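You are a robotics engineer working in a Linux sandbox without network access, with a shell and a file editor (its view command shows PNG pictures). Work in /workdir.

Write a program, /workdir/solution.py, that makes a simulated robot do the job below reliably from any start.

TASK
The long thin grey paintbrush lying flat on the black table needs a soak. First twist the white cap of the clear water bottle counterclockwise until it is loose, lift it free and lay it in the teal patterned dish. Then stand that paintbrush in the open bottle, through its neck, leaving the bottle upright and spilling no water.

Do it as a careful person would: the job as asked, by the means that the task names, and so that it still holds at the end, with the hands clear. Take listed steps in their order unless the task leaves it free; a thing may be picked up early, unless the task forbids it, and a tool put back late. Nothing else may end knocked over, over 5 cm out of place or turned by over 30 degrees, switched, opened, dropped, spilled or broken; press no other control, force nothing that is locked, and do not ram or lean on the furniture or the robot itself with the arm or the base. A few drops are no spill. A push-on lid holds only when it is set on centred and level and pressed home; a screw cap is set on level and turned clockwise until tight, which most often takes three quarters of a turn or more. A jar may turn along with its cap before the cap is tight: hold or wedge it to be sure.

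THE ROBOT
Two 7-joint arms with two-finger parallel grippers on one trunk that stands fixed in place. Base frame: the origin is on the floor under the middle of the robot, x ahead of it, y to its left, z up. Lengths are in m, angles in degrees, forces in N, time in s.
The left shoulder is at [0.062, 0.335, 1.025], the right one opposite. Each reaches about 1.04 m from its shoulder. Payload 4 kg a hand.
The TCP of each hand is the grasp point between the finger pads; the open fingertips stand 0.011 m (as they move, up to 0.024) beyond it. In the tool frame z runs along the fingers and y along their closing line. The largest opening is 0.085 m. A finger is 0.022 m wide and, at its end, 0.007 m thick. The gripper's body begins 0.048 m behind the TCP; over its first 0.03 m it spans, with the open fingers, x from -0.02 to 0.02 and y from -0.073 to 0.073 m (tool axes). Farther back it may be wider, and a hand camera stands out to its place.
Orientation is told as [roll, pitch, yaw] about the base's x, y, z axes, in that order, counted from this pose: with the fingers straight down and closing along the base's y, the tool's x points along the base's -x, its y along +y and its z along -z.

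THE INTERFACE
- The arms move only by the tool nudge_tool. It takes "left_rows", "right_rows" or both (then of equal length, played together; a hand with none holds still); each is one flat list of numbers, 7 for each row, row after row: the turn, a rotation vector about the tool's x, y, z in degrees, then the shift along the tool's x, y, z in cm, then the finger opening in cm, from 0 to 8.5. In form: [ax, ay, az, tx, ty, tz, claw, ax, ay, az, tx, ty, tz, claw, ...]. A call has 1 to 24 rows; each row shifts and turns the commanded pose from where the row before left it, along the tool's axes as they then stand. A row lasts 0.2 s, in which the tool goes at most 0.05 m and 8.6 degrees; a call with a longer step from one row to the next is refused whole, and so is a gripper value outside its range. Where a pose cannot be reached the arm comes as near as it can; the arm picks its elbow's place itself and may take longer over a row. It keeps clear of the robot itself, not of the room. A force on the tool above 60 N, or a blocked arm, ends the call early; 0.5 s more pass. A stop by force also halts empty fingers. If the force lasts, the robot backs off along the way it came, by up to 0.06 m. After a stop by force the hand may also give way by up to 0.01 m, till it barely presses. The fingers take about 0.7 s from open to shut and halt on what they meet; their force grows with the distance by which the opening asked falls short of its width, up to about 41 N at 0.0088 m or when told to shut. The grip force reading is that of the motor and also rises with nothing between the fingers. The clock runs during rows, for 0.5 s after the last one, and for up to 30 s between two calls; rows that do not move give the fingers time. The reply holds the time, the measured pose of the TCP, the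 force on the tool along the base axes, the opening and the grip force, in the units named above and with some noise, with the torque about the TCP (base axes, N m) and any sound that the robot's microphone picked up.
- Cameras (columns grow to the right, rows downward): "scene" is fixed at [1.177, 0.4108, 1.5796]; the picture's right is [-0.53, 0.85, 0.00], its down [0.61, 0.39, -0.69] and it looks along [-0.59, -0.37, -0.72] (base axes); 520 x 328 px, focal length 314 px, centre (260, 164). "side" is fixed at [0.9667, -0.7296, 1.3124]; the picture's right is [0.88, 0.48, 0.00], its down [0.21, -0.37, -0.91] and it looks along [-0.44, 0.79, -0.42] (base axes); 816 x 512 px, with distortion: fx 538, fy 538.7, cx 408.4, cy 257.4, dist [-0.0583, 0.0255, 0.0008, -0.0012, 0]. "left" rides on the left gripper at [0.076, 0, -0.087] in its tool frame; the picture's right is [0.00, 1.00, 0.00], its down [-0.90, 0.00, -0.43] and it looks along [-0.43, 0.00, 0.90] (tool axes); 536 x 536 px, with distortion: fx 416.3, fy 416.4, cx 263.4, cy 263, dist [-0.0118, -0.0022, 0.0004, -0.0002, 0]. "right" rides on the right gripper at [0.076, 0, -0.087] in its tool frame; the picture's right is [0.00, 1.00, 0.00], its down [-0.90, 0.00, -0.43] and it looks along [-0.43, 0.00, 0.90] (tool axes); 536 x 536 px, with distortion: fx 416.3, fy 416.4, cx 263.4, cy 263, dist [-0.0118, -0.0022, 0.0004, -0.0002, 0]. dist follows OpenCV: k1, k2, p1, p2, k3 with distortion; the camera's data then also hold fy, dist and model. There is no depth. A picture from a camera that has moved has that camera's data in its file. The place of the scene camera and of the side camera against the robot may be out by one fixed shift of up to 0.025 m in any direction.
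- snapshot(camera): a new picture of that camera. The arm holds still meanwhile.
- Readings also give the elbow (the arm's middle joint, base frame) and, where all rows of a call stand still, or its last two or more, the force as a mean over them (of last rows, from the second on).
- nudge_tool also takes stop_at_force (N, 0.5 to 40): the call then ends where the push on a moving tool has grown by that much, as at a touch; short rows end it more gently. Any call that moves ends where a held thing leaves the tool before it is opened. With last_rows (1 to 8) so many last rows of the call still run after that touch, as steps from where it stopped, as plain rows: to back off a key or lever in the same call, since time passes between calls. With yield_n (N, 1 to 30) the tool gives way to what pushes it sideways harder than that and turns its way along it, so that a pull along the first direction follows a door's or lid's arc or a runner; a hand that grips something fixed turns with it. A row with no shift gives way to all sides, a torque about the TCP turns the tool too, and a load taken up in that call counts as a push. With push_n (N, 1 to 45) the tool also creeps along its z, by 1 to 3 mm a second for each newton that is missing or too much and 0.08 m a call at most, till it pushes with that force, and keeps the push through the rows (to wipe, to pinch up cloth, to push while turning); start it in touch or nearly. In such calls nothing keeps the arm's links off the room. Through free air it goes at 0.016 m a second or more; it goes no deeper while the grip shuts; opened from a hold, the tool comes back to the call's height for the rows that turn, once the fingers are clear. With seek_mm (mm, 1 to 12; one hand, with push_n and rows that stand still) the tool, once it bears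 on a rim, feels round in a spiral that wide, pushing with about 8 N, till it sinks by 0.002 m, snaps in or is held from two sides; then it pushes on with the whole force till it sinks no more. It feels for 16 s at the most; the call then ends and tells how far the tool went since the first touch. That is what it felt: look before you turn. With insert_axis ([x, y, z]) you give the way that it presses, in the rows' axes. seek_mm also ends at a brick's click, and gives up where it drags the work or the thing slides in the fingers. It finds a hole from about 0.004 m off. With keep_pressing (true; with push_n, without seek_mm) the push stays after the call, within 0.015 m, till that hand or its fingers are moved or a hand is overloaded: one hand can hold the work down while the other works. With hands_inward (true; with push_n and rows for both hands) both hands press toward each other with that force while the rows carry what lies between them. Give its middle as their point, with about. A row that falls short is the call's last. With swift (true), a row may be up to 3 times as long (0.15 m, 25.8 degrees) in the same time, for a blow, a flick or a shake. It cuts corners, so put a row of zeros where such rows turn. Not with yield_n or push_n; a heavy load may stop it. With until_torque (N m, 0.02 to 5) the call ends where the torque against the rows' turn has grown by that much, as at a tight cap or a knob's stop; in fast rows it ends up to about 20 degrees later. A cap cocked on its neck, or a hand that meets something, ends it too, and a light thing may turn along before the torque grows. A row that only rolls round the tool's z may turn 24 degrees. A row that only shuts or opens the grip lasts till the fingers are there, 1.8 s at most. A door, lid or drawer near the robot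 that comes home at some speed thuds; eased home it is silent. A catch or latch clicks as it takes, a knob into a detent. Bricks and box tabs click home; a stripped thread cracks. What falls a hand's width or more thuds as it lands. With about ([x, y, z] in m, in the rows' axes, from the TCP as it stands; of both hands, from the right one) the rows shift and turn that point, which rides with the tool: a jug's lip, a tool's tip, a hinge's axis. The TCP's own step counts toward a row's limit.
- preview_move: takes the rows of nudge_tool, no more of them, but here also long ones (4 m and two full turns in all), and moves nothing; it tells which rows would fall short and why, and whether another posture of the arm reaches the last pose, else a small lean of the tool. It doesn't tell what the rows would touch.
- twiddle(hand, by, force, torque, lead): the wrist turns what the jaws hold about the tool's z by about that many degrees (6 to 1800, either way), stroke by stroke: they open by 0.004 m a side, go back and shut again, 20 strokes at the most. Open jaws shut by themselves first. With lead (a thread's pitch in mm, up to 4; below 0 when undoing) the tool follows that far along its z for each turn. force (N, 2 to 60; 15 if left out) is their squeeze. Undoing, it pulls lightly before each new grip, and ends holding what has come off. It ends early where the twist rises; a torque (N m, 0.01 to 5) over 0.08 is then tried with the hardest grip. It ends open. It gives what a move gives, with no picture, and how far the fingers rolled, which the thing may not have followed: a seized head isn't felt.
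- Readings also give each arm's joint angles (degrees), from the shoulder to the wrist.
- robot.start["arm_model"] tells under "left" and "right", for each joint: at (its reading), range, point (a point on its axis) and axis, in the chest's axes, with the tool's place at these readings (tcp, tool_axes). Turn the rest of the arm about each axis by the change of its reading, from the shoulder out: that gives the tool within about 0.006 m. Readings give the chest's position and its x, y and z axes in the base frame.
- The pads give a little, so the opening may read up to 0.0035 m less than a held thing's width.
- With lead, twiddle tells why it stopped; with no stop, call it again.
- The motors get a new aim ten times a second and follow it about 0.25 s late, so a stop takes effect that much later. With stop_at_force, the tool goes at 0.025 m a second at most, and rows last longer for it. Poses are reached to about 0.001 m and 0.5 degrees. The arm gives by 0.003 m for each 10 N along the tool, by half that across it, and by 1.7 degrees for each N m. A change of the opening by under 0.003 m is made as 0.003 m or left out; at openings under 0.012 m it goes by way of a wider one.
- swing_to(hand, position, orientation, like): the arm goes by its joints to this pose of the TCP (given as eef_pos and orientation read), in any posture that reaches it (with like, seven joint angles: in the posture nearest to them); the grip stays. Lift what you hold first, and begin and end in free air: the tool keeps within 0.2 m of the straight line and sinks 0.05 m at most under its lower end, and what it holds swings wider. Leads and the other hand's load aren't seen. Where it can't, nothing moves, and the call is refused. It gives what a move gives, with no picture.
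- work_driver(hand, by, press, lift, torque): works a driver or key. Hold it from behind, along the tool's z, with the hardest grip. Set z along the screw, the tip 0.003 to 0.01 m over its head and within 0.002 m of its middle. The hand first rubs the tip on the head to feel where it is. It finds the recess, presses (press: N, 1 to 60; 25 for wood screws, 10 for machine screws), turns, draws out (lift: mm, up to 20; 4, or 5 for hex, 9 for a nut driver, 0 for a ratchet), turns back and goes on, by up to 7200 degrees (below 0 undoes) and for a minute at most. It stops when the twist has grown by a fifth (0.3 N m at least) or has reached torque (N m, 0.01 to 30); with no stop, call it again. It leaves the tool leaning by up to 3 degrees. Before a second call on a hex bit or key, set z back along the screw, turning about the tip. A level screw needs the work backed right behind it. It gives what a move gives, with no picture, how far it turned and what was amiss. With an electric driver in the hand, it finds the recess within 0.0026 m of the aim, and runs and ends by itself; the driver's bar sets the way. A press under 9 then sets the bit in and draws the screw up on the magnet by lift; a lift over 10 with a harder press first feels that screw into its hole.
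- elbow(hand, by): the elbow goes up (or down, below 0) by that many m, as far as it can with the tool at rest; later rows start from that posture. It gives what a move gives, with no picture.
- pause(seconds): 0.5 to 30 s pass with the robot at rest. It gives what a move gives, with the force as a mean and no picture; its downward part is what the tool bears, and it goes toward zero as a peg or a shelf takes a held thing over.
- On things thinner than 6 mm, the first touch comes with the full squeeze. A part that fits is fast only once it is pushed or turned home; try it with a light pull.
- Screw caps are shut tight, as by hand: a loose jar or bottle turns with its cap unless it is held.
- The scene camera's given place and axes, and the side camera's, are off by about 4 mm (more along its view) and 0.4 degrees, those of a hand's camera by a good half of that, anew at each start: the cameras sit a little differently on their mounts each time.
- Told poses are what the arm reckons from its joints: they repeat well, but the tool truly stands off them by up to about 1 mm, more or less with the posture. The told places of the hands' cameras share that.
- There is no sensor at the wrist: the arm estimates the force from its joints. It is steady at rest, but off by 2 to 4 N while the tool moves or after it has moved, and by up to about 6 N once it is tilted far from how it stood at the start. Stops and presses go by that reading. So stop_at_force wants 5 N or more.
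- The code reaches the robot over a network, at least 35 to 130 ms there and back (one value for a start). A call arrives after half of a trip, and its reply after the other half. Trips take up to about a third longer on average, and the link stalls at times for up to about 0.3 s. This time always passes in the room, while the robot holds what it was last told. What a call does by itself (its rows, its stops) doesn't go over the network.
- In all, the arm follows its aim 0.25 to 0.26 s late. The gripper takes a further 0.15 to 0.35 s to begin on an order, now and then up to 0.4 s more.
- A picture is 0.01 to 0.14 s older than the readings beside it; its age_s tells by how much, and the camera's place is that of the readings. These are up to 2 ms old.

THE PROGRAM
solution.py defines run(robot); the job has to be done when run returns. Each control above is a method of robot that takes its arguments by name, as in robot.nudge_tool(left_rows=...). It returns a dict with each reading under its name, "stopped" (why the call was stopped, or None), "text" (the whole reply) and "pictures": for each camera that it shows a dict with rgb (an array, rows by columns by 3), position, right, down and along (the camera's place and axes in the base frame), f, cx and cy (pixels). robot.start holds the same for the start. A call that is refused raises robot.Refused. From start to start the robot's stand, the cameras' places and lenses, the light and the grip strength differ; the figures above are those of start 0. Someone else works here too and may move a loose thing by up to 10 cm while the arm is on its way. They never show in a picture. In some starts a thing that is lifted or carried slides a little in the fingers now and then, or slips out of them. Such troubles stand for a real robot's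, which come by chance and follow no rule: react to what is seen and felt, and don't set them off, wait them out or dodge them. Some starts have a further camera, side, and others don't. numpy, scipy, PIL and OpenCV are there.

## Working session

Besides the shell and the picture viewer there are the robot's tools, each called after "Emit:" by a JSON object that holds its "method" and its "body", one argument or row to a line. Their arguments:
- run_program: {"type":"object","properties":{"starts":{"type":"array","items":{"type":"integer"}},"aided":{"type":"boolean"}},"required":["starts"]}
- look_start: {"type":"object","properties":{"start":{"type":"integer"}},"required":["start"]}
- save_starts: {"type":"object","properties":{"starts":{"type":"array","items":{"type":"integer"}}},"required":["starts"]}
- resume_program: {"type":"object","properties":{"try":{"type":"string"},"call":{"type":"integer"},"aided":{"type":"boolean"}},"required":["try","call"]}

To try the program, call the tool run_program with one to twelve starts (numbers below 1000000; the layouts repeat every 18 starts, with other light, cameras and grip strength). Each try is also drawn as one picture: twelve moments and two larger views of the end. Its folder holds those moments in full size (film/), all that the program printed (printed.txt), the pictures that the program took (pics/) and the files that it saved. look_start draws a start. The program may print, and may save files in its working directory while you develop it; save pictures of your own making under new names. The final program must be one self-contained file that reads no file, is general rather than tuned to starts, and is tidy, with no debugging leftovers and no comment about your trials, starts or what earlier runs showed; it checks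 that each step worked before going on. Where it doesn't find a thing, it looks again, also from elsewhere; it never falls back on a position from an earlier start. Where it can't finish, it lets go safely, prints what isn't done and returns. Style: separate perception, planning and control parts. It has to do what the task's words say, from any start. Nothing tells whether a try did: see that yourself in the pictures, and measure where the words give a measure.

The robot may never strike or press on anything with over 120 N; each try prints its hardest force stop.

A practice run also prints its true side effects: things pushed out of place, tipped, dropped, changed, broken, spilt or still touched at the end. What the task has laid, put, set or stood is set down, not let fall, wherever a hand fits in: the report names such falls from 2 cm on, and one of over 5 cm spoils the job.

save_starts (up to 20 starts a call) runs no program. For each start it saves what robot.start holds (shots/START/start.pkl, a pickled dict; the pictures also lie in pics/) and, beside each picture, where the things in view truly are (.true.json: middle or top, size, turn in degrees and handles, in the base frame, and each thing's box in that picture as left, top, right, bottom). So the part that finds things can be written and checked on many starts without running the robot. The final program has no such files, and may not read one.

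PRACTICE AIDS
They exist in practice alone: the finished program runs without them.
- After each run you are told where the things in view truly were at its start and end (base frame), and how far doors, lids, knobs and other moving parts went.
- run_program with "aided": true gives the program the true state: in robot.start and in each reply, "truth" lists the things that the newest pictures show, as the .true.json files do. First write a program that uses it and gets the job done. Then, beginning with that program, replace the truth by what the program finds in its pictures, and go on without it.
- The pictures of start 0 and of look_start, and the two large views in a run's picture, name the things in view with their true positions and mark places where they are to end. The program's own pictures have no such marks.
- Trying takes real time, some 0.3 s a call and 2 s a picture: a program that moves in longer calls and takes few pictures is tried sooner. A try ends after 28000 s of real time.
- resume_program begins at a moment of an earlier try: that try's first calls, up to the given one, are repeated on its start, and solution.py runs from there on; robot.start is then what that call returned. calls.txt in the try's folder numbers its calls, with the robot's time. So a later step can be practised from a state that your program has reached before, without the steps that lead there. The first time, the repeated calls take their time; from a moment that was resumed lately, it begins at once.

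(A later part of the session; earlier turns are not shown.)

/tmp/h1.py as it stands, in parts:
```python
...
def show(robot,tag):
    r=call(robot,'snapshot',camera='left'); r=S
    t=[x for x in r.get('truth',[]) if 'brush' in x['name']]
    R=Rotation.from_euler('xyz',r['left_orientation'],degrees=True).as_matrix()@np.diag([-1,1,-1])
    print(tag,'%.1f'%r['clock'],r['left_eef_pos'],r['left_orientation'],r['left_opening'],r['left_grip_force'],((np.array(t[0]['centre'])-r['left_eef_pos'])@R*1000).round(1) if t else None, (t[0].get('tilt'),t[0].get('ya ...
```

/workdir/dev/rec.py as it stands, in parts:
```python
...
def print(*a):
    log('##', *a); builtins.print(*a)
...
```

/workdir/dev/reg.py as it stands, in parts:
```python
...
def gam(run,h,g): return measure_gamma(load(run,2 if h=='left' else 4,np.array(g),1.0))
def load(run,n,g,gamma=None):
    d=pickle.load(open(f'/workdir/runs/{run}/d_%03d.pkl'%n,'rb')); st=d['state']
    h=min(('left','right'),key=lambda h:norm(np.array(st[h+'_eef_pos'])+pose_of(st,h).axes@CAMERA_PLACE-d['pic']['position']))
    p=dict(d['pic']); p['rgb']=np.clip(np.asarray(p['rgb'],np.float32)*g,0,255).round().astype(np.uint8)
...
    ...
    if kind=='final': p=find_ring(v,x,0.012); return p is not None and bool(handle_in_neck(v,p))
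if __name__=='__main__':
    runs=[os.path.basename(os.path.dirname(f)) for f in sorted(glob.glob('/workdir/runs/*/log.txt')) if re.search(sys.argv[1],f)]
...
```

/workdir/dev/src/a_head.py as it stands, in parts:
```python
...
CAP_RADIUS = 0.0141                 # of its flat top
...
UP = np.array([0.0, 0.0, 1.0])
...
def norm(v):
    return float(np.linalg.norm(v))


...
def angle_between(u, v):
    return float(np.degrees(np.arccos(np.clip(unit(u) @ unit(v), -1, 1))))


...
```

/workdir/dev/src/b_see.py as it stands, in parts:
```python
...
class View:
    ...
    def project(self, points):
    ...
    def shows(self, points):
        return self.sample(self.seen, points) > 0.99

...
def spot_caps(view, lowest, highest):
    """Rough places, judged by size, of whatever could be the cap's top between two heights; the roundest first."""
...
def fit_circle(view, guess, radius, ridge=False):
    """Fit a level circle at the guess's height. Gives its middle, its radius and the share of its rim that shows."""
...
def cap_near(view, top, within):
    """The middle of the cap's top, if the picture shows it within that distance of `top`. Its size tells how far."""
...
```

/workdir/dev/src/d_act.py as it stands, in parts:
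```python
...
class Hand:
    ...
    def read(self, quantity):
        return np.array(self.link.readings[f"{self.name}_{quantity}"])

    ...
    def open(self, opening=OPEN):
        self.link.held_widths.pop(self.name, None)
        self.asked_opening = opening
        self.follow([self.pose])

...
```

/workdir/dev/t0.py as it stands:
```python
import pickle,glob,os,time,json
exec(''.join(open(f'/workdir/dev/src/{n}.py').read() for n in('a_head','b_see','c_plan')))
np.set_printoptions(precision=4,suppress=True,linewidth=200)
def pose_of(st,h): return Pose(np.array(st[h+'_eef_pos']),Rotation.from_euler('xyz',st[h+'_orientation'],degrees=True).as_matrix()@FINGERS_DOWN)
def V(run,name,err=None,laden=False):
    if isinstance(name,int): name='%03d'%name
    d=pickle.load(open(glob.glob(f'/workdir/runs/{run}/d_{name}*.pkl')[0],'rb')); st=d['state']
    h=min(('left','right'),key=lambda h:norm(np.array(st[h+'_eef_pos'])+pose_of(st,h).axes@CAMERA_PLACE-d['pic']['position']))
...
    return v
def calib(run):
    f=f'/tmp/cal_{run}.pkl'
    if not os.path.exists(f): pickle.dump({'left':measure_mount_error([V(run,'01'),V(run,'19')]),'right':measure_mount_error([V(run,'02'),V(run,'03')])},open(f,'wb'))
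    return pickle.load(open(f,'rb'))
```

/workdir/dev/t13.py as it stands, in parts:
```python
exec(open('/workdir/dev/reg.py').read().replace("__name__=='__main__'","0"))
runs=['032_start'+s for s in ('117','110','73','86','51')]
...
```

View /tmp/show.png

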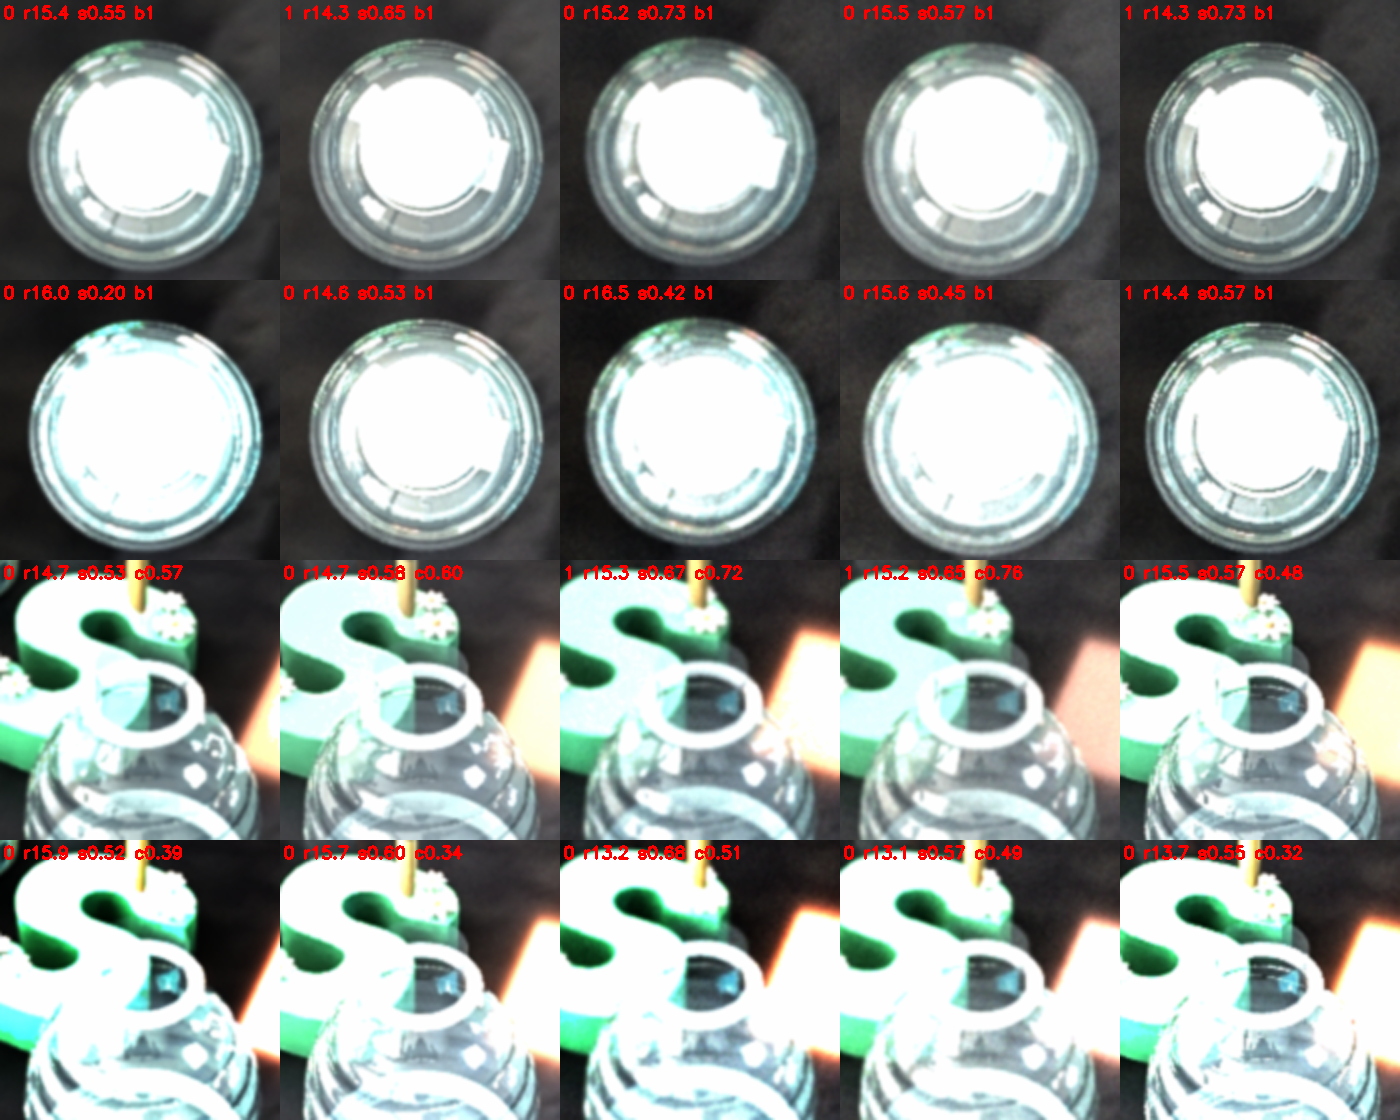

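```bash
cd /workdir/dev; cat > t14.py <<'EOF'
exec(open('/workdir/dev/reg.py').read().replace("__name__=='__main__'","0"))
top=np.array([0.77,-0.14,0.953]); ims=[]
for f in sorted(glob.glob('/workdir/runs/013_start13/d_0[0-2]*.pkl'))[4:]:
    n=int(f[-7:-4]); v=load('013_start13',n,np.ones(3)); u=v.project(top).astype(int)
    if not v.shows(top): continue
    im=cv2.copyMakeBorder(v.rgb.astype(np.uint8),80,80,80,80,0)[u[1]+24:u[1]+136,u[0]+24:u[0]+136]
    im=cv2.resize(im[...,::-1],(336,336),interpolation=cv2.INTER_CUBIC); m,rad,sh=fit_circle(v,top,CAP_RADIUS)
    cv2.putText(im,'%d r%.1f s%.2f %.0fdeg %.2fm'%(n,rad*1000,sh,angle_between(v.eye-top,UP),norm(v.eye-top)),(3,18),0,0.55,(0,0,255),2); ims.append(im); print(n,m,cap_near(v,top,0.05),spot_caps(v,0.8,1.1))
ims=ims[:8]; ims+=[np.zeros_like(ims[0])]*(8-len(ims))
cv2.imwrite('/tmp/show.png',np.vstack([np.hstack(ims[:4]),np.hstack(ims[4:])])); print(gam('013_start13','right',(1,1,1)))
EOF
python3 t14.py | cut -c1-200
```

```text
5 [ 0.7698 -0.1384  0.953 ] None [array([ 1.0224, -0.2198,  0.8375]), array([ 0.7594, -0.1442,  0.9808])]
6 [ 0.7665 -0.1382  0.953 ] None [array([0.7978, 0.2449, 0.9623])]
7 [ 0.7701 -0.139   0.953 ] None [array([ 0.9363, -0.0081,  0.9841]), array([0.8144, 0.2695, 0.9473]), array([ 0.7644, -0.1291,  0.9625]), array([ 0.7565, -0.1164,  0.9261])]
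9 [ 0.7659 -0.1385  0.953 ] None [array([0.7384, 0.173 , 0.9937]), array([ 0.7519, -0.1193,  1.0257])]
11 [ 0.7688 -0.1395  0.953 ] None []
15 [ 0.7696 -0.1379  0.953 ] None [array([0.7822, 0.2761, 0.8377]), array([0.9765, 0.1343, 1.0268]), array([ 0.7656, -0.1247,  0.9979]), array([0.7569, 0.0733, 1.063 ])]
17 [ 0.7694 -0.1401  0.953 ] None [array([0.9354, 0.2887, 0.8612]), array([ 0.7616, -0.1287,  1.0357])]
18 [ 0.768 -0.14   0.953] [ 0.7655 -0.1363  0.9998] [array([ 0.7652, -0.1355,  0.9961])]
19 [ 0.769  -0.1391  0.953 ] None [array([ 0.7927, -0.0837,  1.0915]), array([ 1.0182, -0.2234,  0.8356]), array([ 0.6515, -0.0844,  1.0883]), array([ 0.5928, -0.0762,  0.8137])]
20 [ 0.7699 -0.1395  0.953 ] None [array([0.7812, 0.2491, 0.8804]), array([ 0.9792, -0.0177,  1.024 ]), array([0.8523, 0.1598, 1.0599]), array([ 0.7578, -0.1252,  1.0596])]
21 [ 0.7701 -0.139   0.953 ] None [array([ 0.9117, -0.0044,  1.013 ]), array([0.8169, 0.2697, 0.946 ]), array([ 0.7642, -0.1282,  0.9614]), array([ 0.7575, -0.1164,  0.925 ])]
22 [ 0.7658 -0.1367  0.953 ] None [array([0.8696, 0.1491, 1.0804]), array([1.0157, 0.009 , 0.9832]), array([1.0016, 0.1346, 1.0434]), array([ 1.1101, -0.1329,  1.0402])]
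23 [ 0.7648 -0.1388  0.953 ] None [array([0.7414, 0.2011, 0.9489]), array([0.6252, 0.2252, 0.8409]), array([ 0.7507, -0.1194,  1.0204])]
25 [ 0.7689 -0.1391  0.953 ] None [array([ 0.6633, -0.1744,  1.09  ])]
28 [ 0.769  -0.1364  0.953 ] None [array([0.7863, 0.3069, 0.8   ]), array([0.9783, 0.1358, 1.0256]), array([ 0.7658, -0.1248,  0.9942]), array([0.7573, 0.0723, 1.0641])]
2.418384449651334
```

View /tmp/show.png

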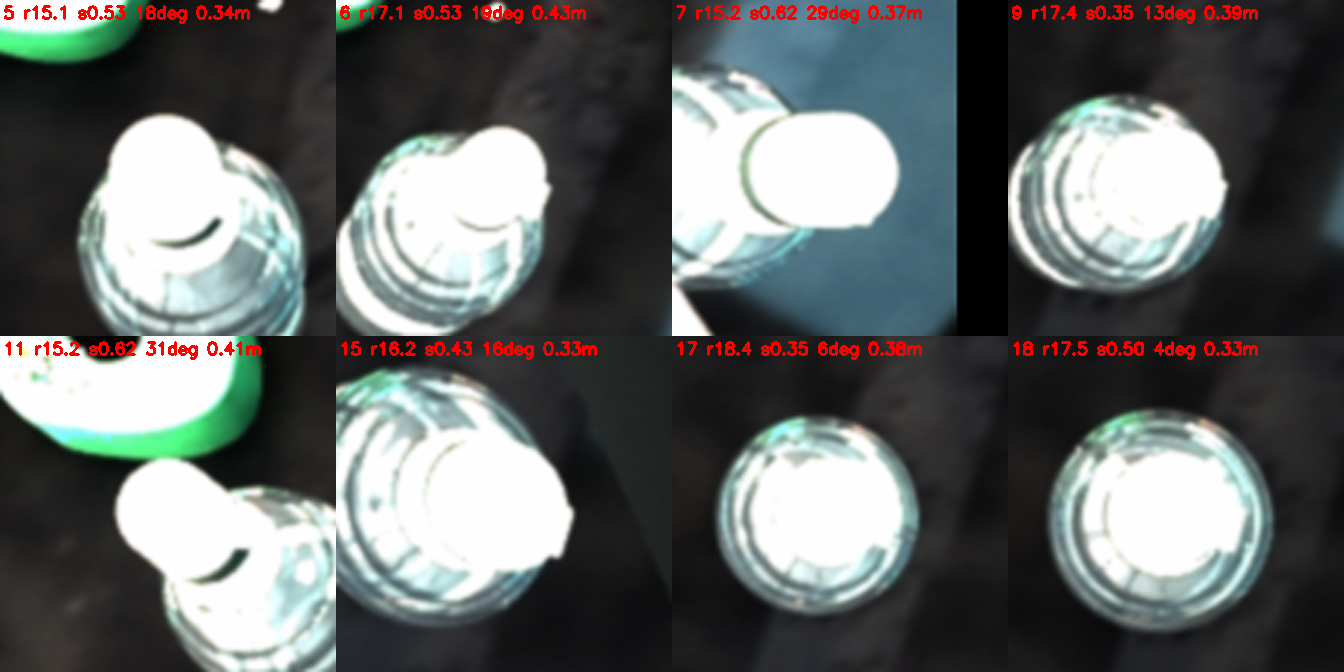

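```bash
cd /workdir/dev; ls; cat build.sh; wc -l src/*; grep -n -i gamma src/* *.py
```

```text
base.py
build.sh
e1.py
e2.py
e3.py
e4.py
h_drop.py
h_mix.py
ik1.py
ik2.py
mont.py
rec.py
reg.py
src
t0.py
t1.py
t10.py
t11.py
t12.py
t13.py
t14.py
t2.py
t3.py
t4.py
t5.py
t6.py
t7.py
t8.py
t9.py
v1.py
v2.py
#!/bin/bash
# build.sh [harness files...]  -> /workdir/solution.py
cd /workdir/dev; cat src/a_head.py src/b_see.py src/c_plan.py src/d_act.py src/e_job.py "$@" > ../solution.py
  127 src/a_head.py
  388 src/b_see.py
  316 src/c_plan.py
  132 src/d_act.py
  453 src/e_job.py
 1416 total
src/b_see.py:8:    def __init__(self, picture, pose, opening, mount_error, gamma, laden):
src/b_see.py:15:        self.rgb = self._balanced(np.asarray(picture["rgb"], np.float32), gamma)
src/b_see.py:22:    def _balanced(rgb, gamma):
src/b_see.py:28:        return cv2.GaussianBlur((255 * (balanced / 255) ** gamma).astype(np.float32), (0, 0), 0.7)
src/b_see.py:119:def measure_gamma(view):
src/d_act.py:35:        self.mount_error, self.gamma = np.zeros(3), 1.0
src/d_act.py:54:        return View(picture, self.pose, float(self.read("opening")), self.mount_error, self.gamma, self.laden)
src/d_act.py:61:        self.mount_error, self.gamma = measure_mount_error(views), measure_gamma(views[-1])
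rec.py:25:    pickle.dump(dict(pic=r['pictures'][self.name], state={k: x for k, x in r.items() if k not in ('pictures', 'arm_model')}, err=self.mount_error, gamma=self.gamma, laden=self.laden), open('d_%03d.pkl' % STATE['k'], 'wb'))
rec.py:38:for _n in 'measure_gamma measure_mount_error spot_caps cap_near find_ring find_dish dish_unmoved loose_caps find_brush brush_in_space handle_overrun tuft_in_space tuft_in_neck handle_in_neck brush_grasp brush_transfer cap_grasp'.split():
reg.py:9:def gam(run,h,g): return measure_gamma(load(run,2 if h=='left' else 4,np.array(g),1.0))
reg.py:10:def load(run,n,g,gamma=None):
reg.py:14:    v=View(p,pose_of(st,h),st[h+'_opening'],d['err'],gamma or gam(run,h,tuple(g)),d['laden']); v.st=st; return v
t0.py:9:    v=View(d['pic'],pose_of(st,h),st[h+'_opening'],d.get('err',np.zeros(3)) if err is None else err[h],d.get('gamma',1.0),d.get('laden',laden)); v.truth={t['name']:t for t in st.get('truth',[])}; v.st=st; v.hand=h
```

```bash
cd /workdir/dev; cat src/a_head.py src/b_see.py
```

```text
"""Unscrew a water bottle's cap, lay it in the dish and stand a paintbrush in the bottle.

The parts, in order: shapes and geometry, perception (hand cameras only), planning, control, and the job itself.
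Lengths are in m and angles in degrees; places are in the base frame unless a name says otherwise.
"""
from collections import namedtuple
from itertools import combinations, product

import cv2
import numpy as np
from scipy.optimize import least_squares
from scipy.spatial.transform import Rotation

# ----------------------------------------------------------------------------------------------------------------------
# Shapes and geometry
# ----------------------------------------------------------------------------------------------------------------------

CAP_RADIUS = 0.0141                 # of its flat top
CAP_HEIGHT = 0.039
CAPPED_HEIGHT = 0.213               # the bottle with its cap on
BOTTLE_HEIGHT = 0.185
BOTTLE_RADIUS = 0.0375
WAIST_HEIGHT = 0.080
RING_HEIGHT = 0.170                 # the pale ring round the neck
RING_RADIUS = 0.0156
DISH_SIZE = (0.205, 0.100)
DISH_FLOOR = 0.005
BRUSH_LENGTH = 0.200
BRUSH_RADIUS = 0.0055
TUFT = 0.010                        # from the brush's tip to the middle of its bristles

OPEN = 0.085
CAMERA_PLACE = np.array([0.076, 0.0, -0.087])       # in the tool frame
CAMERA_SIGHT = np.array([-0.43, 0.0, 0.903])
PAD_HALF_WIDTH = 0.013
PAD_FACE = (0.0052, -0.0300, 0.0045)                # a pad's pale edge, hand open: thickness, first and last z

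FINGER_HALF_WIDTH = 0.011
SHOULDER = np.array([0.062, 0.335, 1.025])          # the left one
SHOULDER_TO_WRIST, WRIST_TO_TCP = 0.725, 0.31

UP = np.array([0.0, 0.0, 1.0])
FINGERS_DOWN = np.diag([-1.0, 1.0, -1.0])

Pose = namedtuple("Pose", "place axes")
Brush = namedtuple("Brush", "tuft along")           # the bristles' middle, and the way from there up the handle
Dish = namedtuple("Dish", "middle along")
Hold = namedtuple("Hold", "point hang length")      # in the tool frame: the brush's gripped point, way and length to the tip
Grasp = namedtuple("Grasp", "arm pose hold heading spot")   # the brush is turned upright over the spot


class Trouble(Exception):
    """A step of the job cannot be finished."""


def norm(v):
    return float(np.linalg.norm(v))


def unit(v):
    return v / np.linalg.norm(v, axis=-1, keepdims=True)


def level(v):
    return np.array([v[0], v[1], 0.0])


def at_height(point, z):
    return np.array([point[0], point[1], z])


def heading_of(v):
    return float(np.degrees(np.arctan2(v[1], v[0])))


def towards(heading):
    a = np.radians(heading)
    return np.stack([np.cos(a), np.sin(a), np.zeros_like(a)], axis=-1)


def turn(axis, degrees):
    return cv2.Rodrigues(np.radians(degrees) * np.asarray(axis, float))[0]


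def turn_between(axes_a, axes_b):
    """The rotation vector, in degrees about the first frame's axes, that leads to the second frame."""
    return np.degrees(Rotation.from_matrix(axes_a.T @ axes_b).as_rotvec())


def angle_between(u, v):
    return float(np.degrees(np.arccos(np.clip(unit(u) @ unit(v), -1, 1))))


def tool_axes(heading, tilt):
    """Fingers lifted by `tilt` from straight down towards `heading`, closing level, the camera on top."""
    t = np.radians(tilt)
    x = np.cos(t) * towards(heading) + np.sin(t) * UP
    z = np.sin(t) * towards(heading) - np.cos(t) * UP
    return np.column_stack([x, np.cross(z, x), z])


def shifted(pose, shift):
    return Pose(pose.place + shift, pose.axes)


def fingertip(opening):
    """How far the fingertips stand beyond the TCP."""
    return 0.024 - 0.013 * (opening / OPEN) ** 2.5


def along_brush(brush, from_tip):
    return brush.tuft + brush.along * (from_tip - TUFT)


def held_brush(pose, hold):
    """Where a held brush's gripped point and tuft are."""
    grip = pose.place + pose.axes @ hold.point
    return grip, grip + pose.axes @ hold.hang * (hold.length - TUFT)


def inside_dish(dish, points):
    """How far the points lie within the dish's outline, seen from above; below zero outside it."""
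    offsets = points - dish.middle
    return np.minimum(DISH_SIZE[0] / 2 - np.abs(offsets @ dish.along),
                      DISH_SIZE[1] / 2 - np.abs(offsets @ np.cross(UP, dish.along)))


# ----------------------------------------------------------------------------------------------------------------------
# Perception
# ----------------------------------------------------------------------------------------------------------------------

class View:
    """A hand camera's picture, colour balanced, with the means to go between pixels and places."""

    def __init__(self, picture, pose, opening, mount_error, gamma, laden):
        self.pose = pose
        self.eye = np.asarray(picture["position"], float) + pose.axes @ mount_error
        self.axes = np.array([picture["right"], picture["down"], picture["along"]], float)
        self.focal = np.array([picture["f"], picture.get("fy", picture["f"])])
        self.centre = np.array([picture["cx"], picture["cy"]])
        self.lens = np.asarray(picture.get("dist", np.zeros(5)), float)
        self.rgb = self._balanced(np.asarray(picture["rgb"], np.float32), gamma)
        self.shade = np.log(self.rgb.mean(axis=2) + 12)
        self.pale = self.rgb.min(axis=2)
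        self.white = np.percentile(self.pale, 99.8)
        self.seen = self._past_fingers(opening, laden)

    @staticmethod
    def _balanced(rgb, gamma):
        """The colours without their cast. One that is at the sensor's limit is taken to be as strong as any other."""
        top = rgb.max(axis=2)
        plain = rgb[(top > 25) & (top < 240)] + 1
        balanced = rgb / (np.median(plain / plain[:, 1:2], axis=0) if len(plain) > 1000 else 1)
        balanced = np.minimum(np.where(rgb > 245, balanced.max(axis=2, keepdims=True), balanced), 255)
        return cv2.GaussianBlur((255 * (balanced / 255) ** gamma).astype(np.float32), (0, 0), 0.7)

    def _past_fingers(self, opening, laden):
        mask = np.ones(self.pale.shape, np.float32)
        half = opening / 2
        outline = [(0.012, half - 0.001, fingertip(opening) - 0.003), (0.012, half + 0.011, fingertip(opening) - 0.003),
                   (0.012, half - 0.001, -0.045), (0.02, half + 0.045, -0.03), (0.02, half + 0.045, -0.045)]
        bodies = [[(sign * x, side * y, z) for x, y, z in outline for sign in (-1, 1)] for side in (-1, 1)]
        if laden:
            bodies.append(list(product((-0.024, 0.02), (-half, half), (-0.024, 0.036))))
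        for corners in bodies:
            pixels = self.project(self.pose.place + np.array(corners) @ self.pose.axes.T)
            cv2.fillConvexPoly(mask, cv2.convexHull(pixels.astype(np.int32)), 0)
        mask[-14:] = 0
        return mask

    def project(self, points):
        local = (np.asarray(points) - self.eye) @ self.axes.T
        depth = np.maximum(local[..., 2], 1e-3)
        x, y = np.clip(local[..., 0] / depth, -2, 2), np.clip(local[..., 1] / depth, -2, 2)
        k1, k2, p1, p2, k3 = self.lens
        r2 = x * x + y * y
        gain = 1 + r2 * (k1 + r2 * (k2 + r2 * k3))
        bent = np.stack([x * gain + 2 * p1 * x * y + p2 * (r2 + 2 * x * x),
                         y * gain + 2 * p2 * x * y + p1 * (r2 + 2 * y * y)], axis=-1)
        return bent * self.focal + self.centre

    def rays(self, pixels):
        pixels = np.asarray(pixels, float)
        flat = ((pixels - self.centre) / self.focal).reshape(-1, 1, 2)
        straight = cv2.undistortPoints(flat, np.eye(3), self.lens).reshape(-1, 2)
        rays = np.column_stack([straight, np.ones(len(straight))]) @ self.axes
        return unit(rays).reshape(pixels.shape[:-1] + (3,))

    def on_plane(self, rays, origin, normal=UP):
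        return self.eye + rays * ((origin - self.eye) @ normal / (rays @ normal))[..., None]

    def sample(self, image, points):
        """The image's values where the points appear; zero outside the picture."""
        pixels = self.project(points).astype(np.float32)
        count = pixels.size // 2
        padded = np.resize(pixels.reshape(-1, 2), (-(-count // 512) * 512, 2)).reshape(-1, 512, 2)
        values = cv2.remap(image, padded, None, cv2.INTER_LINEAR)
        return values.reshape((-1,) + image.shape[2:])[:count].reshape(pixels.shape[:-1] + image.shape[2:])

    def shows(self, points):
        return self.sample(self.seen, points) > 0.99

    def level_grid(self, z, step):
        """Points `step` apart on the level plane at height z, over what the picture covers of it."""
        rows, columns = self.pale.shape
        rays = self.rays([(0, 0), (columns, 0), (0, rows), (columns, rows)])
        rays[:, 2] = np.minimum(rays[:, 2], -0.4)
        corners = self.on_plane(rays, z * UP)
        xs, ys = (np.arange(corners[:, i].min(), corners[:, i].max(), step) for i in (0, 1))
        return np.stack(np.meshgrid(xs, ys, [z], indexing="ij"), axis=-1)[:, :, 0]


def meeting_point(eyes, rays):
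    """The point nearest to the given sight lines, and its largest distance from one of them."""
    across = [np.eye(3) - np.outer(ray, ray) for ray in rays]
    point = np.linalg.lstsq(sum(across), sum(m @ eye for m, eye in zip(across, eyes)), rcond=None)[0]
    return point, max(norm(m @ (point - eye)) for m, eye in zip(across, eyes))


def measure_mount_error(views):
    """How far a camera sits from its told place, in the tool frame, by where its own open pads appear."""
    thickness, first, last = PAD_FACE
    inner, outer, gap = OPEN / 2, OPEN / 2 + thickness, 0.0005
    zs, ys = np.linspace(first + 0.002, last - 0.002, 10), np.linspace(inner + 0.001, outer - 0.001, 4)
    edges = [([(inner, z) for z in zs], (-gap, 0), 2.0), ([(outer, z) for z in zs], (gap, 0), 0.5),
             ([(y, first) for y in ys], (0, -gap), 1.0), ([(y, last) for y in ys], (0, gap), 0.5)]

    def contrast(errors):
        total = 0
        for view, side, (points, outward, weight) in product(views, (-1, 1), edges):
            shades = []
            for way in (-1, 1):
                y, z = (np.array(points) + way * np.array(outward)).T
                local = np.column_stack([np.full(len(y), PAD_HALF_WIDTH), side * y, z]) - errors[:, None]
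                shades.append(view.sample(view.shade, view.pose.place + local @ view.pose.axes.T))
            total += weight * np.tanh(np.maximum(shades[0] - shades[1], 0) / 0.5).mean(axis=1)
        return total

    best = np.zeros(3)
    for spacing, count in ((0.0007, 10), (0.0002, 4)):
        errors = best + spacing * np.array(list(product(range(-count, count + 1), repeat=3)))
        best = errors[np.argmax(contrast(errors))]
    return best


def measure_gamma(view):
    """The power that darkens an overexposed camera's pictures till the dark work top looks dark."""
    return max(1.0, np.log(0.31) / np.log(min(np.median(view.rgb) / 255, 0.75)))


def whites(view):
    return (view.pale > 0.72 * view.white) & (view.pale > 0.84 * view.rgb.max(axis=2)) & (view.seen > 0)


def disc(size):
    return cv2.getStructuringElement(cv2.MORPH_ELLIPSE, (size, size))


def white_blobs(view):
    """Compact white patches: the pixel and the radius of the largest circle inside, and the patch's area."""
    white = cv2.morphologyEx(whites(view).astype(np.uint8), cv2.MORPH_OPEN, disc(9))
    depth = cv2.distanceTransform(white, cv2.DIST_L2, cv2.DIST_MASK_PRECISE)
    count, labels = cv2.connectedComponents(white)
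    for label in range(1, count):
        rows, columns = np.nonzero(labels == label)
        inmost = np.argmax(depth[rows, columns])
        radius = float(depth[rows[inmost], columns[inmost]])
        if len(rows) < 2.2 * np.pi * radius ** 2:
            yield np.array([columns[inmost], rows[inmost]], float), radius, len(rows)


def spot_caps(view, lowest, highest):
    """Rough places, judged by size, of whatever could be the cap's top between two heights; the roundest first."""
    found = []
    for pixel, radius, area in white_blobs(view):
        ray = view.rays(pixel)
        place = view.eye + ray * CAP_RADIUS * view.focal[0] / (radius * (ray @ view.axes[2]))
        if lowest < place[2] < highest:
            found.append((area / radius ** 2, place))
    return [place for _, place in sorted(found, key=lambda item: item[0])]


def loose_caps(view, table):
    """Whatever could be the cap, standing or lying on the table: its middle and the heading of its longer side."""
    grid = view.level_grid(table + 0.025, 0.001)
    white = (view.sample(whites(view).astype(np.float32), grid) > 0.5).astype(np.uint8)
    white = cv2.morphologyEx(white, cv2.MORPH_OPEN, disc(9))
    white = cv2.morphologyEx(white, cv2.MORPH_CLOSE, disc(15))      # across the dark band round the cap
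    count, labels = cv2.connectedComponents(white)
    for label in range(1, count):
        points = grid[labels == label]
        spread, ways = np.linalg.eigh(np.cov(points[:, :2].T))
        width, length = 3.8 * np.sqrt(spread)
        if 0.022 < width < 0.046 and length < 0.058 and len(points) * 1e-6 > 0.72 * width * length:
            yield points.mean(axis=0), heading_of(ways[:, 1])


def rim_points(view, middle, radius, reach, ridge):
    """Points on the edge of a level white disc, or on the crest of a pale ring, that lies near `middle`."""
    spokes = towards(np.arange(0, 360, 6.0))
    radii = radius + np.arange(-reach, reach, 0.0001)
    points = middle + spokes[:, None] * radii[:, None]

    def pale(offset):
        return np.log(view.sample(view.pale, points + spokes[:, None] * offset) + 20)

    if ridge:
        rise = (pale(-0.0012) - pale(-0.0024), pale(0.0012) - pale(0.0024))
        strength = np.minimum(*rise) + (rise[0] + rise[1]) / 4
    else:
        unbroken = np.minimum.accumulate(pale(-0.0008), axis=1) > np.log(view.sample(view.pale, middle) + 20) - 0.15
        strength = (pale(-0.0006) - pale(0.0006)) * unbroken
    peak = np.argmax(strength, axis=1)
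    spoke = np.arange(len(spokes))
    good = (strength[spoke, peak] > 0.08) & (peak > 0) & (peak < len(radii) - 1) & view.shows(points[spoke, peak])
    return points[spoke, peak][good]


def fit_circle(view, guess, radius, ridge=False):
    """Fit a level circle at the guess's height. Gives its middle, its radius and the share of its rim that shows."""
    middle, size, share = np.array(guess, float), radius, 0.0
    for reach in (0.005, 0.003, 0.0015):
        rim = rim_points(view, middle, size, reach, ridge)
        if len(rim) < 12:
            return middle, size, 0.0
        fit = least_squares(lambda p: np.linalg.norm(rim[:, :2] - p[:2], axis=1) - p[2], [*middle[:2], size],
                            loss="cauchy", f_scale=0.0004, x_scale=0.001)
        middle, size = at_height(fit.x, guess[2]), fit.x[2]
        share = np.sum(np.abs(fit.fun) < 0.0007) / 60
    return middle, size, share


def cap_near(view, top, within):
    """The middle of the cap's top, if the picture shows it within that distance of `top`. Its size tells how far."""
    for pixel, _, _ in white_blobs(view):
        guess = view.on_plane(view.rays(pixel), top)
        if norm(guess - top) < within:
            middle, radius, share = fit_circle(view, guess, CAP_RADIUS)
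            middle = view.eye + (middle - view.eye) * CAP_RADIUS / radius
            if share > 0.55 and norm(middle - top) < within:
                return middle
    return None


def ring_crest(view, middles):
    """How much paler than both its sides the neck's ring would be, spoke by spoke, about each of the middles."""
    spokes = towards(np.arange(0, 360, 15.0))
    inside, crest, outside = (np.log(view.sample(view.pale, middles[..., None, :] + spokes * (RING_RADIUS + d)) + 20)
                              for d in (-0.0035, 0, 0.0032))
    return crest - np.maximum(inside, outside)


def find_ring(view, near, within):
    """The middle of the open neck's ring, at the height of `near` and at most `within` from it."""
    steps = np.arange(-within, within + 1e-6, 0.0015)
    middles = near + np.array([(x, y, 0) for x in steps for y in steps])
    middles = middles[view.shows(middles)]
    if not len(middles):
        return None
    score = np.clip(ring_crest(view, middles) / 0.2, -0.5, 1).mean(axis=1)
    middle, radius, share = fit_circle(view, middles[np.argmax(score)], RING_RADIUS, ridge=True)
    good = score.max() > 0.5 and share > 0.45 and abs(radius - RING_RADIUS) < 0.0015
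    return middle if good else None


def handle_in_neck(view, ring):
    """Whether something dark and as wide as the handle hides a piece of the ring's far side."""
    spokes = np.arange(-180, 180, 3.0)
    pale = np.log(view.sample(view.pale, ring + RING_RADIUS * towards(heading_of(ring - view.eye) + spokes)) + 20)
    far_side = np.convolve(pale[np.abs(spokes) < 70], np.ones(5) / 5, "valid")
    return far_side.min() < np.percentile(pale, 35) - 0.6


def dish_votes(view, table):
    """A grid on the table, 3 mm apart, and for each point 1 on the dish's pattern, -1 off it and 0 where unseen."""
    red, green, blue = np.moveaxis(view.rgb, 2, 0)
    teal = (red < 0.72 * blue) & (red < 0.8 * green) & (blue > 0.92 * green) & (blue > 70)
    lines = red > 1.15 * cv2.GaussianBlur(red, (0, 0), 0.006 * view.focal[0] / (view.eye[2] - table)) + 8
    grid = view.level_grid(table + 0.008, 0.001)
    seen = view.sample(view.seen, grid)
    weight = cv2.blur(seen, (25, 25)) + 1e-3

    def nearby(image):
        return cv2.blur(view.sample(image.astype(np.float32), grid) * seen, (25, 25)) / weight

    pattern = (nearby(teal) > 0.25) & (nearby(lines) > 0.12)
    return grid[::3, ::3], (np.where(pattern, 1.0, -1.0) * seen)[::3, ::3].astype(np.float32)


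def find_dish(view, table):
    """The teal and white dish: the oblong of its size that covers most of that pattern and least else."""
    grid, votes = dish_votes(view, table)
    offsets = 0.003 * np.stack(np.mgrid[-40:41, -40:41, :1], axis=-1)[:, :, 0]
    best = (0.0, None)
    for heading in range(-90, 90, 4):
        oblong = inside_dish(Dish(np.zeros(3), towards(heading)), offsets) > 0
        cover = cv2.filter2D(votes, -1, (oblong / oblong.sum()).astype(np.float32), borderType=cv2.BORDER_CONSTANT)
        if cover.max() > best[0]:
            middle = grid[np.unravel_index(np.argmax(cover), cover.shape)]
            best = (cover.max(), Dish(at_height(middle, table + DISH_FLOOR), towards(heading)))
    return best[1] if best[0] > 0.35 else None


def dish_unmoved(view, dish):
    """Whether what shows of the dish, and of the table round it, agrees with where it was last seen."""
    grid, votes = dish_votes(view, dish.middle[2] - DISH_FLOOR)
    depth = inside_dish(dish, grid)
    within, around = votes[depth > 0.012], votes[(depth < -0.018) & (depth > -0.04)]
    return np.sum(within > 0) > 5 * np.sum(within < 0) and np.sum(around < 0) > 10 * np.sum(around > 0)


def tan_patches(view, origin, normal):
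    """Middles, on a plane, of the bristle-coloured patches that are about as large as the brush's tuft."""
    red, green, blue = np.moveaxis(view.rgb, 2, 0)
    depth, hue = (red - blue) / (red + 1), (green - blue) / np.maximum(red - blue, 1)
    tan = (depth > 0.2) & (depth < 0.58) & (hue > 0.42) & (hue < 0.95) & (red > 55) & (view.seen > 0)
    tan = cv2.morphologyEx(tan.astype(np.uint8), cv2.MORPH_OPEN, np.ones((3, 3), np.uint8))
    _, _, stats, middles = cv2.connectedComponentsWithStats(tan)
    for pixels, middle in zip(stats[1:, cv2.CC_STAT_AREA], middles[1:]):
        place = view.on_plane(view.rays(middle), origin, normal)
        distance = (place - view.eye) @ view.axes[2]
        if distance > 0 and 30e-6 < pixels * (distance / view.focal[0]) ** 2 < 420e-6:
            yield place


def shaft_evidence(view, tuft, ways, normal):
    """For each way from a tuft: how well a ferrule and a dark handle show along it, and the way that they truly run."""
    stations = 0.022 + 0.02 * np.arange(8)
    lengthwise = stations[:, None] + np.linspace(-0.008, 0.008, 7)
    sideways = np.arange(-22, 23) * 0.0005
    across = np.cross(normal, ways)
    spine = tuft + ways[:, None, None] * lengthwise[..., None]
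    points = spine[:, :, :, None] + across[:, None, None, None] * sideways[:, None]
    seen = view.shows(points[:, :, ::3, ::11]).all(axis=(2, 3))
    profile = view.sample(view.shade, points)
    slope = np.abs(np.median(profile[..., 3:] - profile[..., :-3], axis=2))
    one_side, other_side = slope[..., 6:17], slope[..., 25:36]
    edges = np.minimum(one_side.max(axis=2), other_side.max(axis=2))
    colour = view.sample(view.rgb, points[:, :, ::3, 16:29:3]).mean(axis=(2, 3))
    grey = np.ptp(colour, axis=2) < 0.3 * colour.max(axis=2) + 6
    dark = (colour.mean(axis=2) < 0.58 * view.white) | (stations < 0.045)
    marks = np.tanh(edges / 0.2) * grey * dark * seen
    shifts = (one_side.argmax(axis=2) + other_side.argmax(axis=2) - 10) * 0.00025
    lean = (marks * shifts) @ stations / (marks @ stations ** 2 + 1e-9)
    return marks.sum(axis=1) / np.maximum(seen.sum(axis=1), 4), unit(ways + across * lean[:, None])


def find_brush(view, z):
    """The brush, taken as lying level at height z."""
    best = (0.7, None)
    for tuft in tan_patches(view, z * UP, UP):
        score, ways = shaft_evidence(view, tuft, towards(np.arange(0, 360, 1.0)), UP)
        way = ways[np.argmax(score)]
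        for _ in range(2):
            score, (way,) = shaft_evidence(view, tuft, way[None], UP)
        if score[0] > best[0]:
            best = (score[0], Brush(tuft, way))
    return best[1]


def brush_in_space(views, brushes):
    """The brush's true line, from how it appears in two pictures taken from either side of it."""
    rays = [unit(brush.tuft - view.eye) for view, brush in zip(views, brushes)]
    tuft, miss = meeting_point([view.eye for view in views], rays)
    along = unit(np.cross(*(np.cross(ray, brush.along) for ray, brush in zip(rays, brushes))))
    return Brush(tuft, along * np.sign(along @ brushes[0].along)) if miss < 0.003 else None


def handle_overrun(view, brush):
    """From a close picture: how far the handle ends beyond where `brush` says; None if it does not lie there."""
    stations, sideways = np.arange(0.13, BRUSH_LENGTH + 0.03, 0.001), np.arange(-32, 33) * 0.0005
    points = along_brush(brush, stations[:, None, None]) + unit(np.cross(UP, brush.along)) * sideways[:, None]
    slope = np.gradient(cv2.GaussianBlur(view.sample(view.shade, points), (0, 0), 1.0), axis=1)
    slope *= view.shows(points)
    usual = np.median(slope[(stations > 0.145) & (stations < 0.185)], axis=0)
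    middle = np.argmax(np.convolve(np.abs(usual), np.ones(19), "same"))
    if abs(sideways[middle]) > 0.0055:
        return None
    span = slice(middle - 8, middle + 9)
    likeness = slope[:, span] @ usual[span] / (np.linalg.norm(slope[:, span], axis=1) * norm(usual[span]) + 1e-6)
    overrun = stations[np.argmax(np.cumsum(likeness - 0.45))] + 0.003 - BRUSH_LENGTH
    striped = min(usual[span].max(), -usual[span].min()) > 0.03
    return overrun if striped and abs(overrun) < 0.01 else None


def hanging_tufts(view, grip, expected):
    """Sight lines to what could be the tuft of a brush held at `grip`, each with its likelihood."""
    shaft = unit(grip - expected)
    normal = unit(np.cross(shaft, np.cross(view.eye - expected, shaft)))
    found = []
    for tuft in tan_patches(view, expected, normal):
        if norm(tuft - expected) < 0.08:
            ways = np.array([turn(normal, a) @ unit(grip - tuft) for a in np.arange(-4, 4.1, 1.0)])
            found.append((shaft_evidence(view, tuft, ways, normal)[0].max(), unit(tuft - view.eye)))
    return [(score, ray) for score, ray in found if score > 0.3]


def tuft_in_space(views, grip, expected):
    """Where the held brush's tuft is, from the best pair of pictures that agree on it."""
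    sights = [(view.eye, ray, score) for view in views for score, ray in hanging_tufts(view, grip, expected)]
    best = (0.0, None)
    for (eye_a, ray_a, score_a), (eye_b, ray_b, score_b) in combinations(sights, 2):
        if angle_between(ray_a, ray_b) > 20 and norm(eye_a - eye_b) > 0.05:
            tuft, miss = meeting_point([eye_a, eye_b], [ray_a, ray_b])
            if miss < 0.002 and norm(tuft - grip) < BRUSH_LENGTH and score_a + score_b > best[0]:
                best = (score_a + score_b, tuft)
    return best[1]


def tuft_in_neck(view, ring):
    """Whether the neck's ring is still in its place, and the bristles' warm colour shows within it."""
    inside = ring + np.linspace(0.001, 0.011, 6)[:, None, None] * towards(np.arange(0, 360, 10.0))
    red, _, blue = np.moveaxis(view.sample(view.rgb, inside), 2, 0)
    warmth = (red - blue) / (red + 10)
    return np.percentile(warmth, 90) > 0.04 and find_ring(view, ring, 0.003) is not None
```

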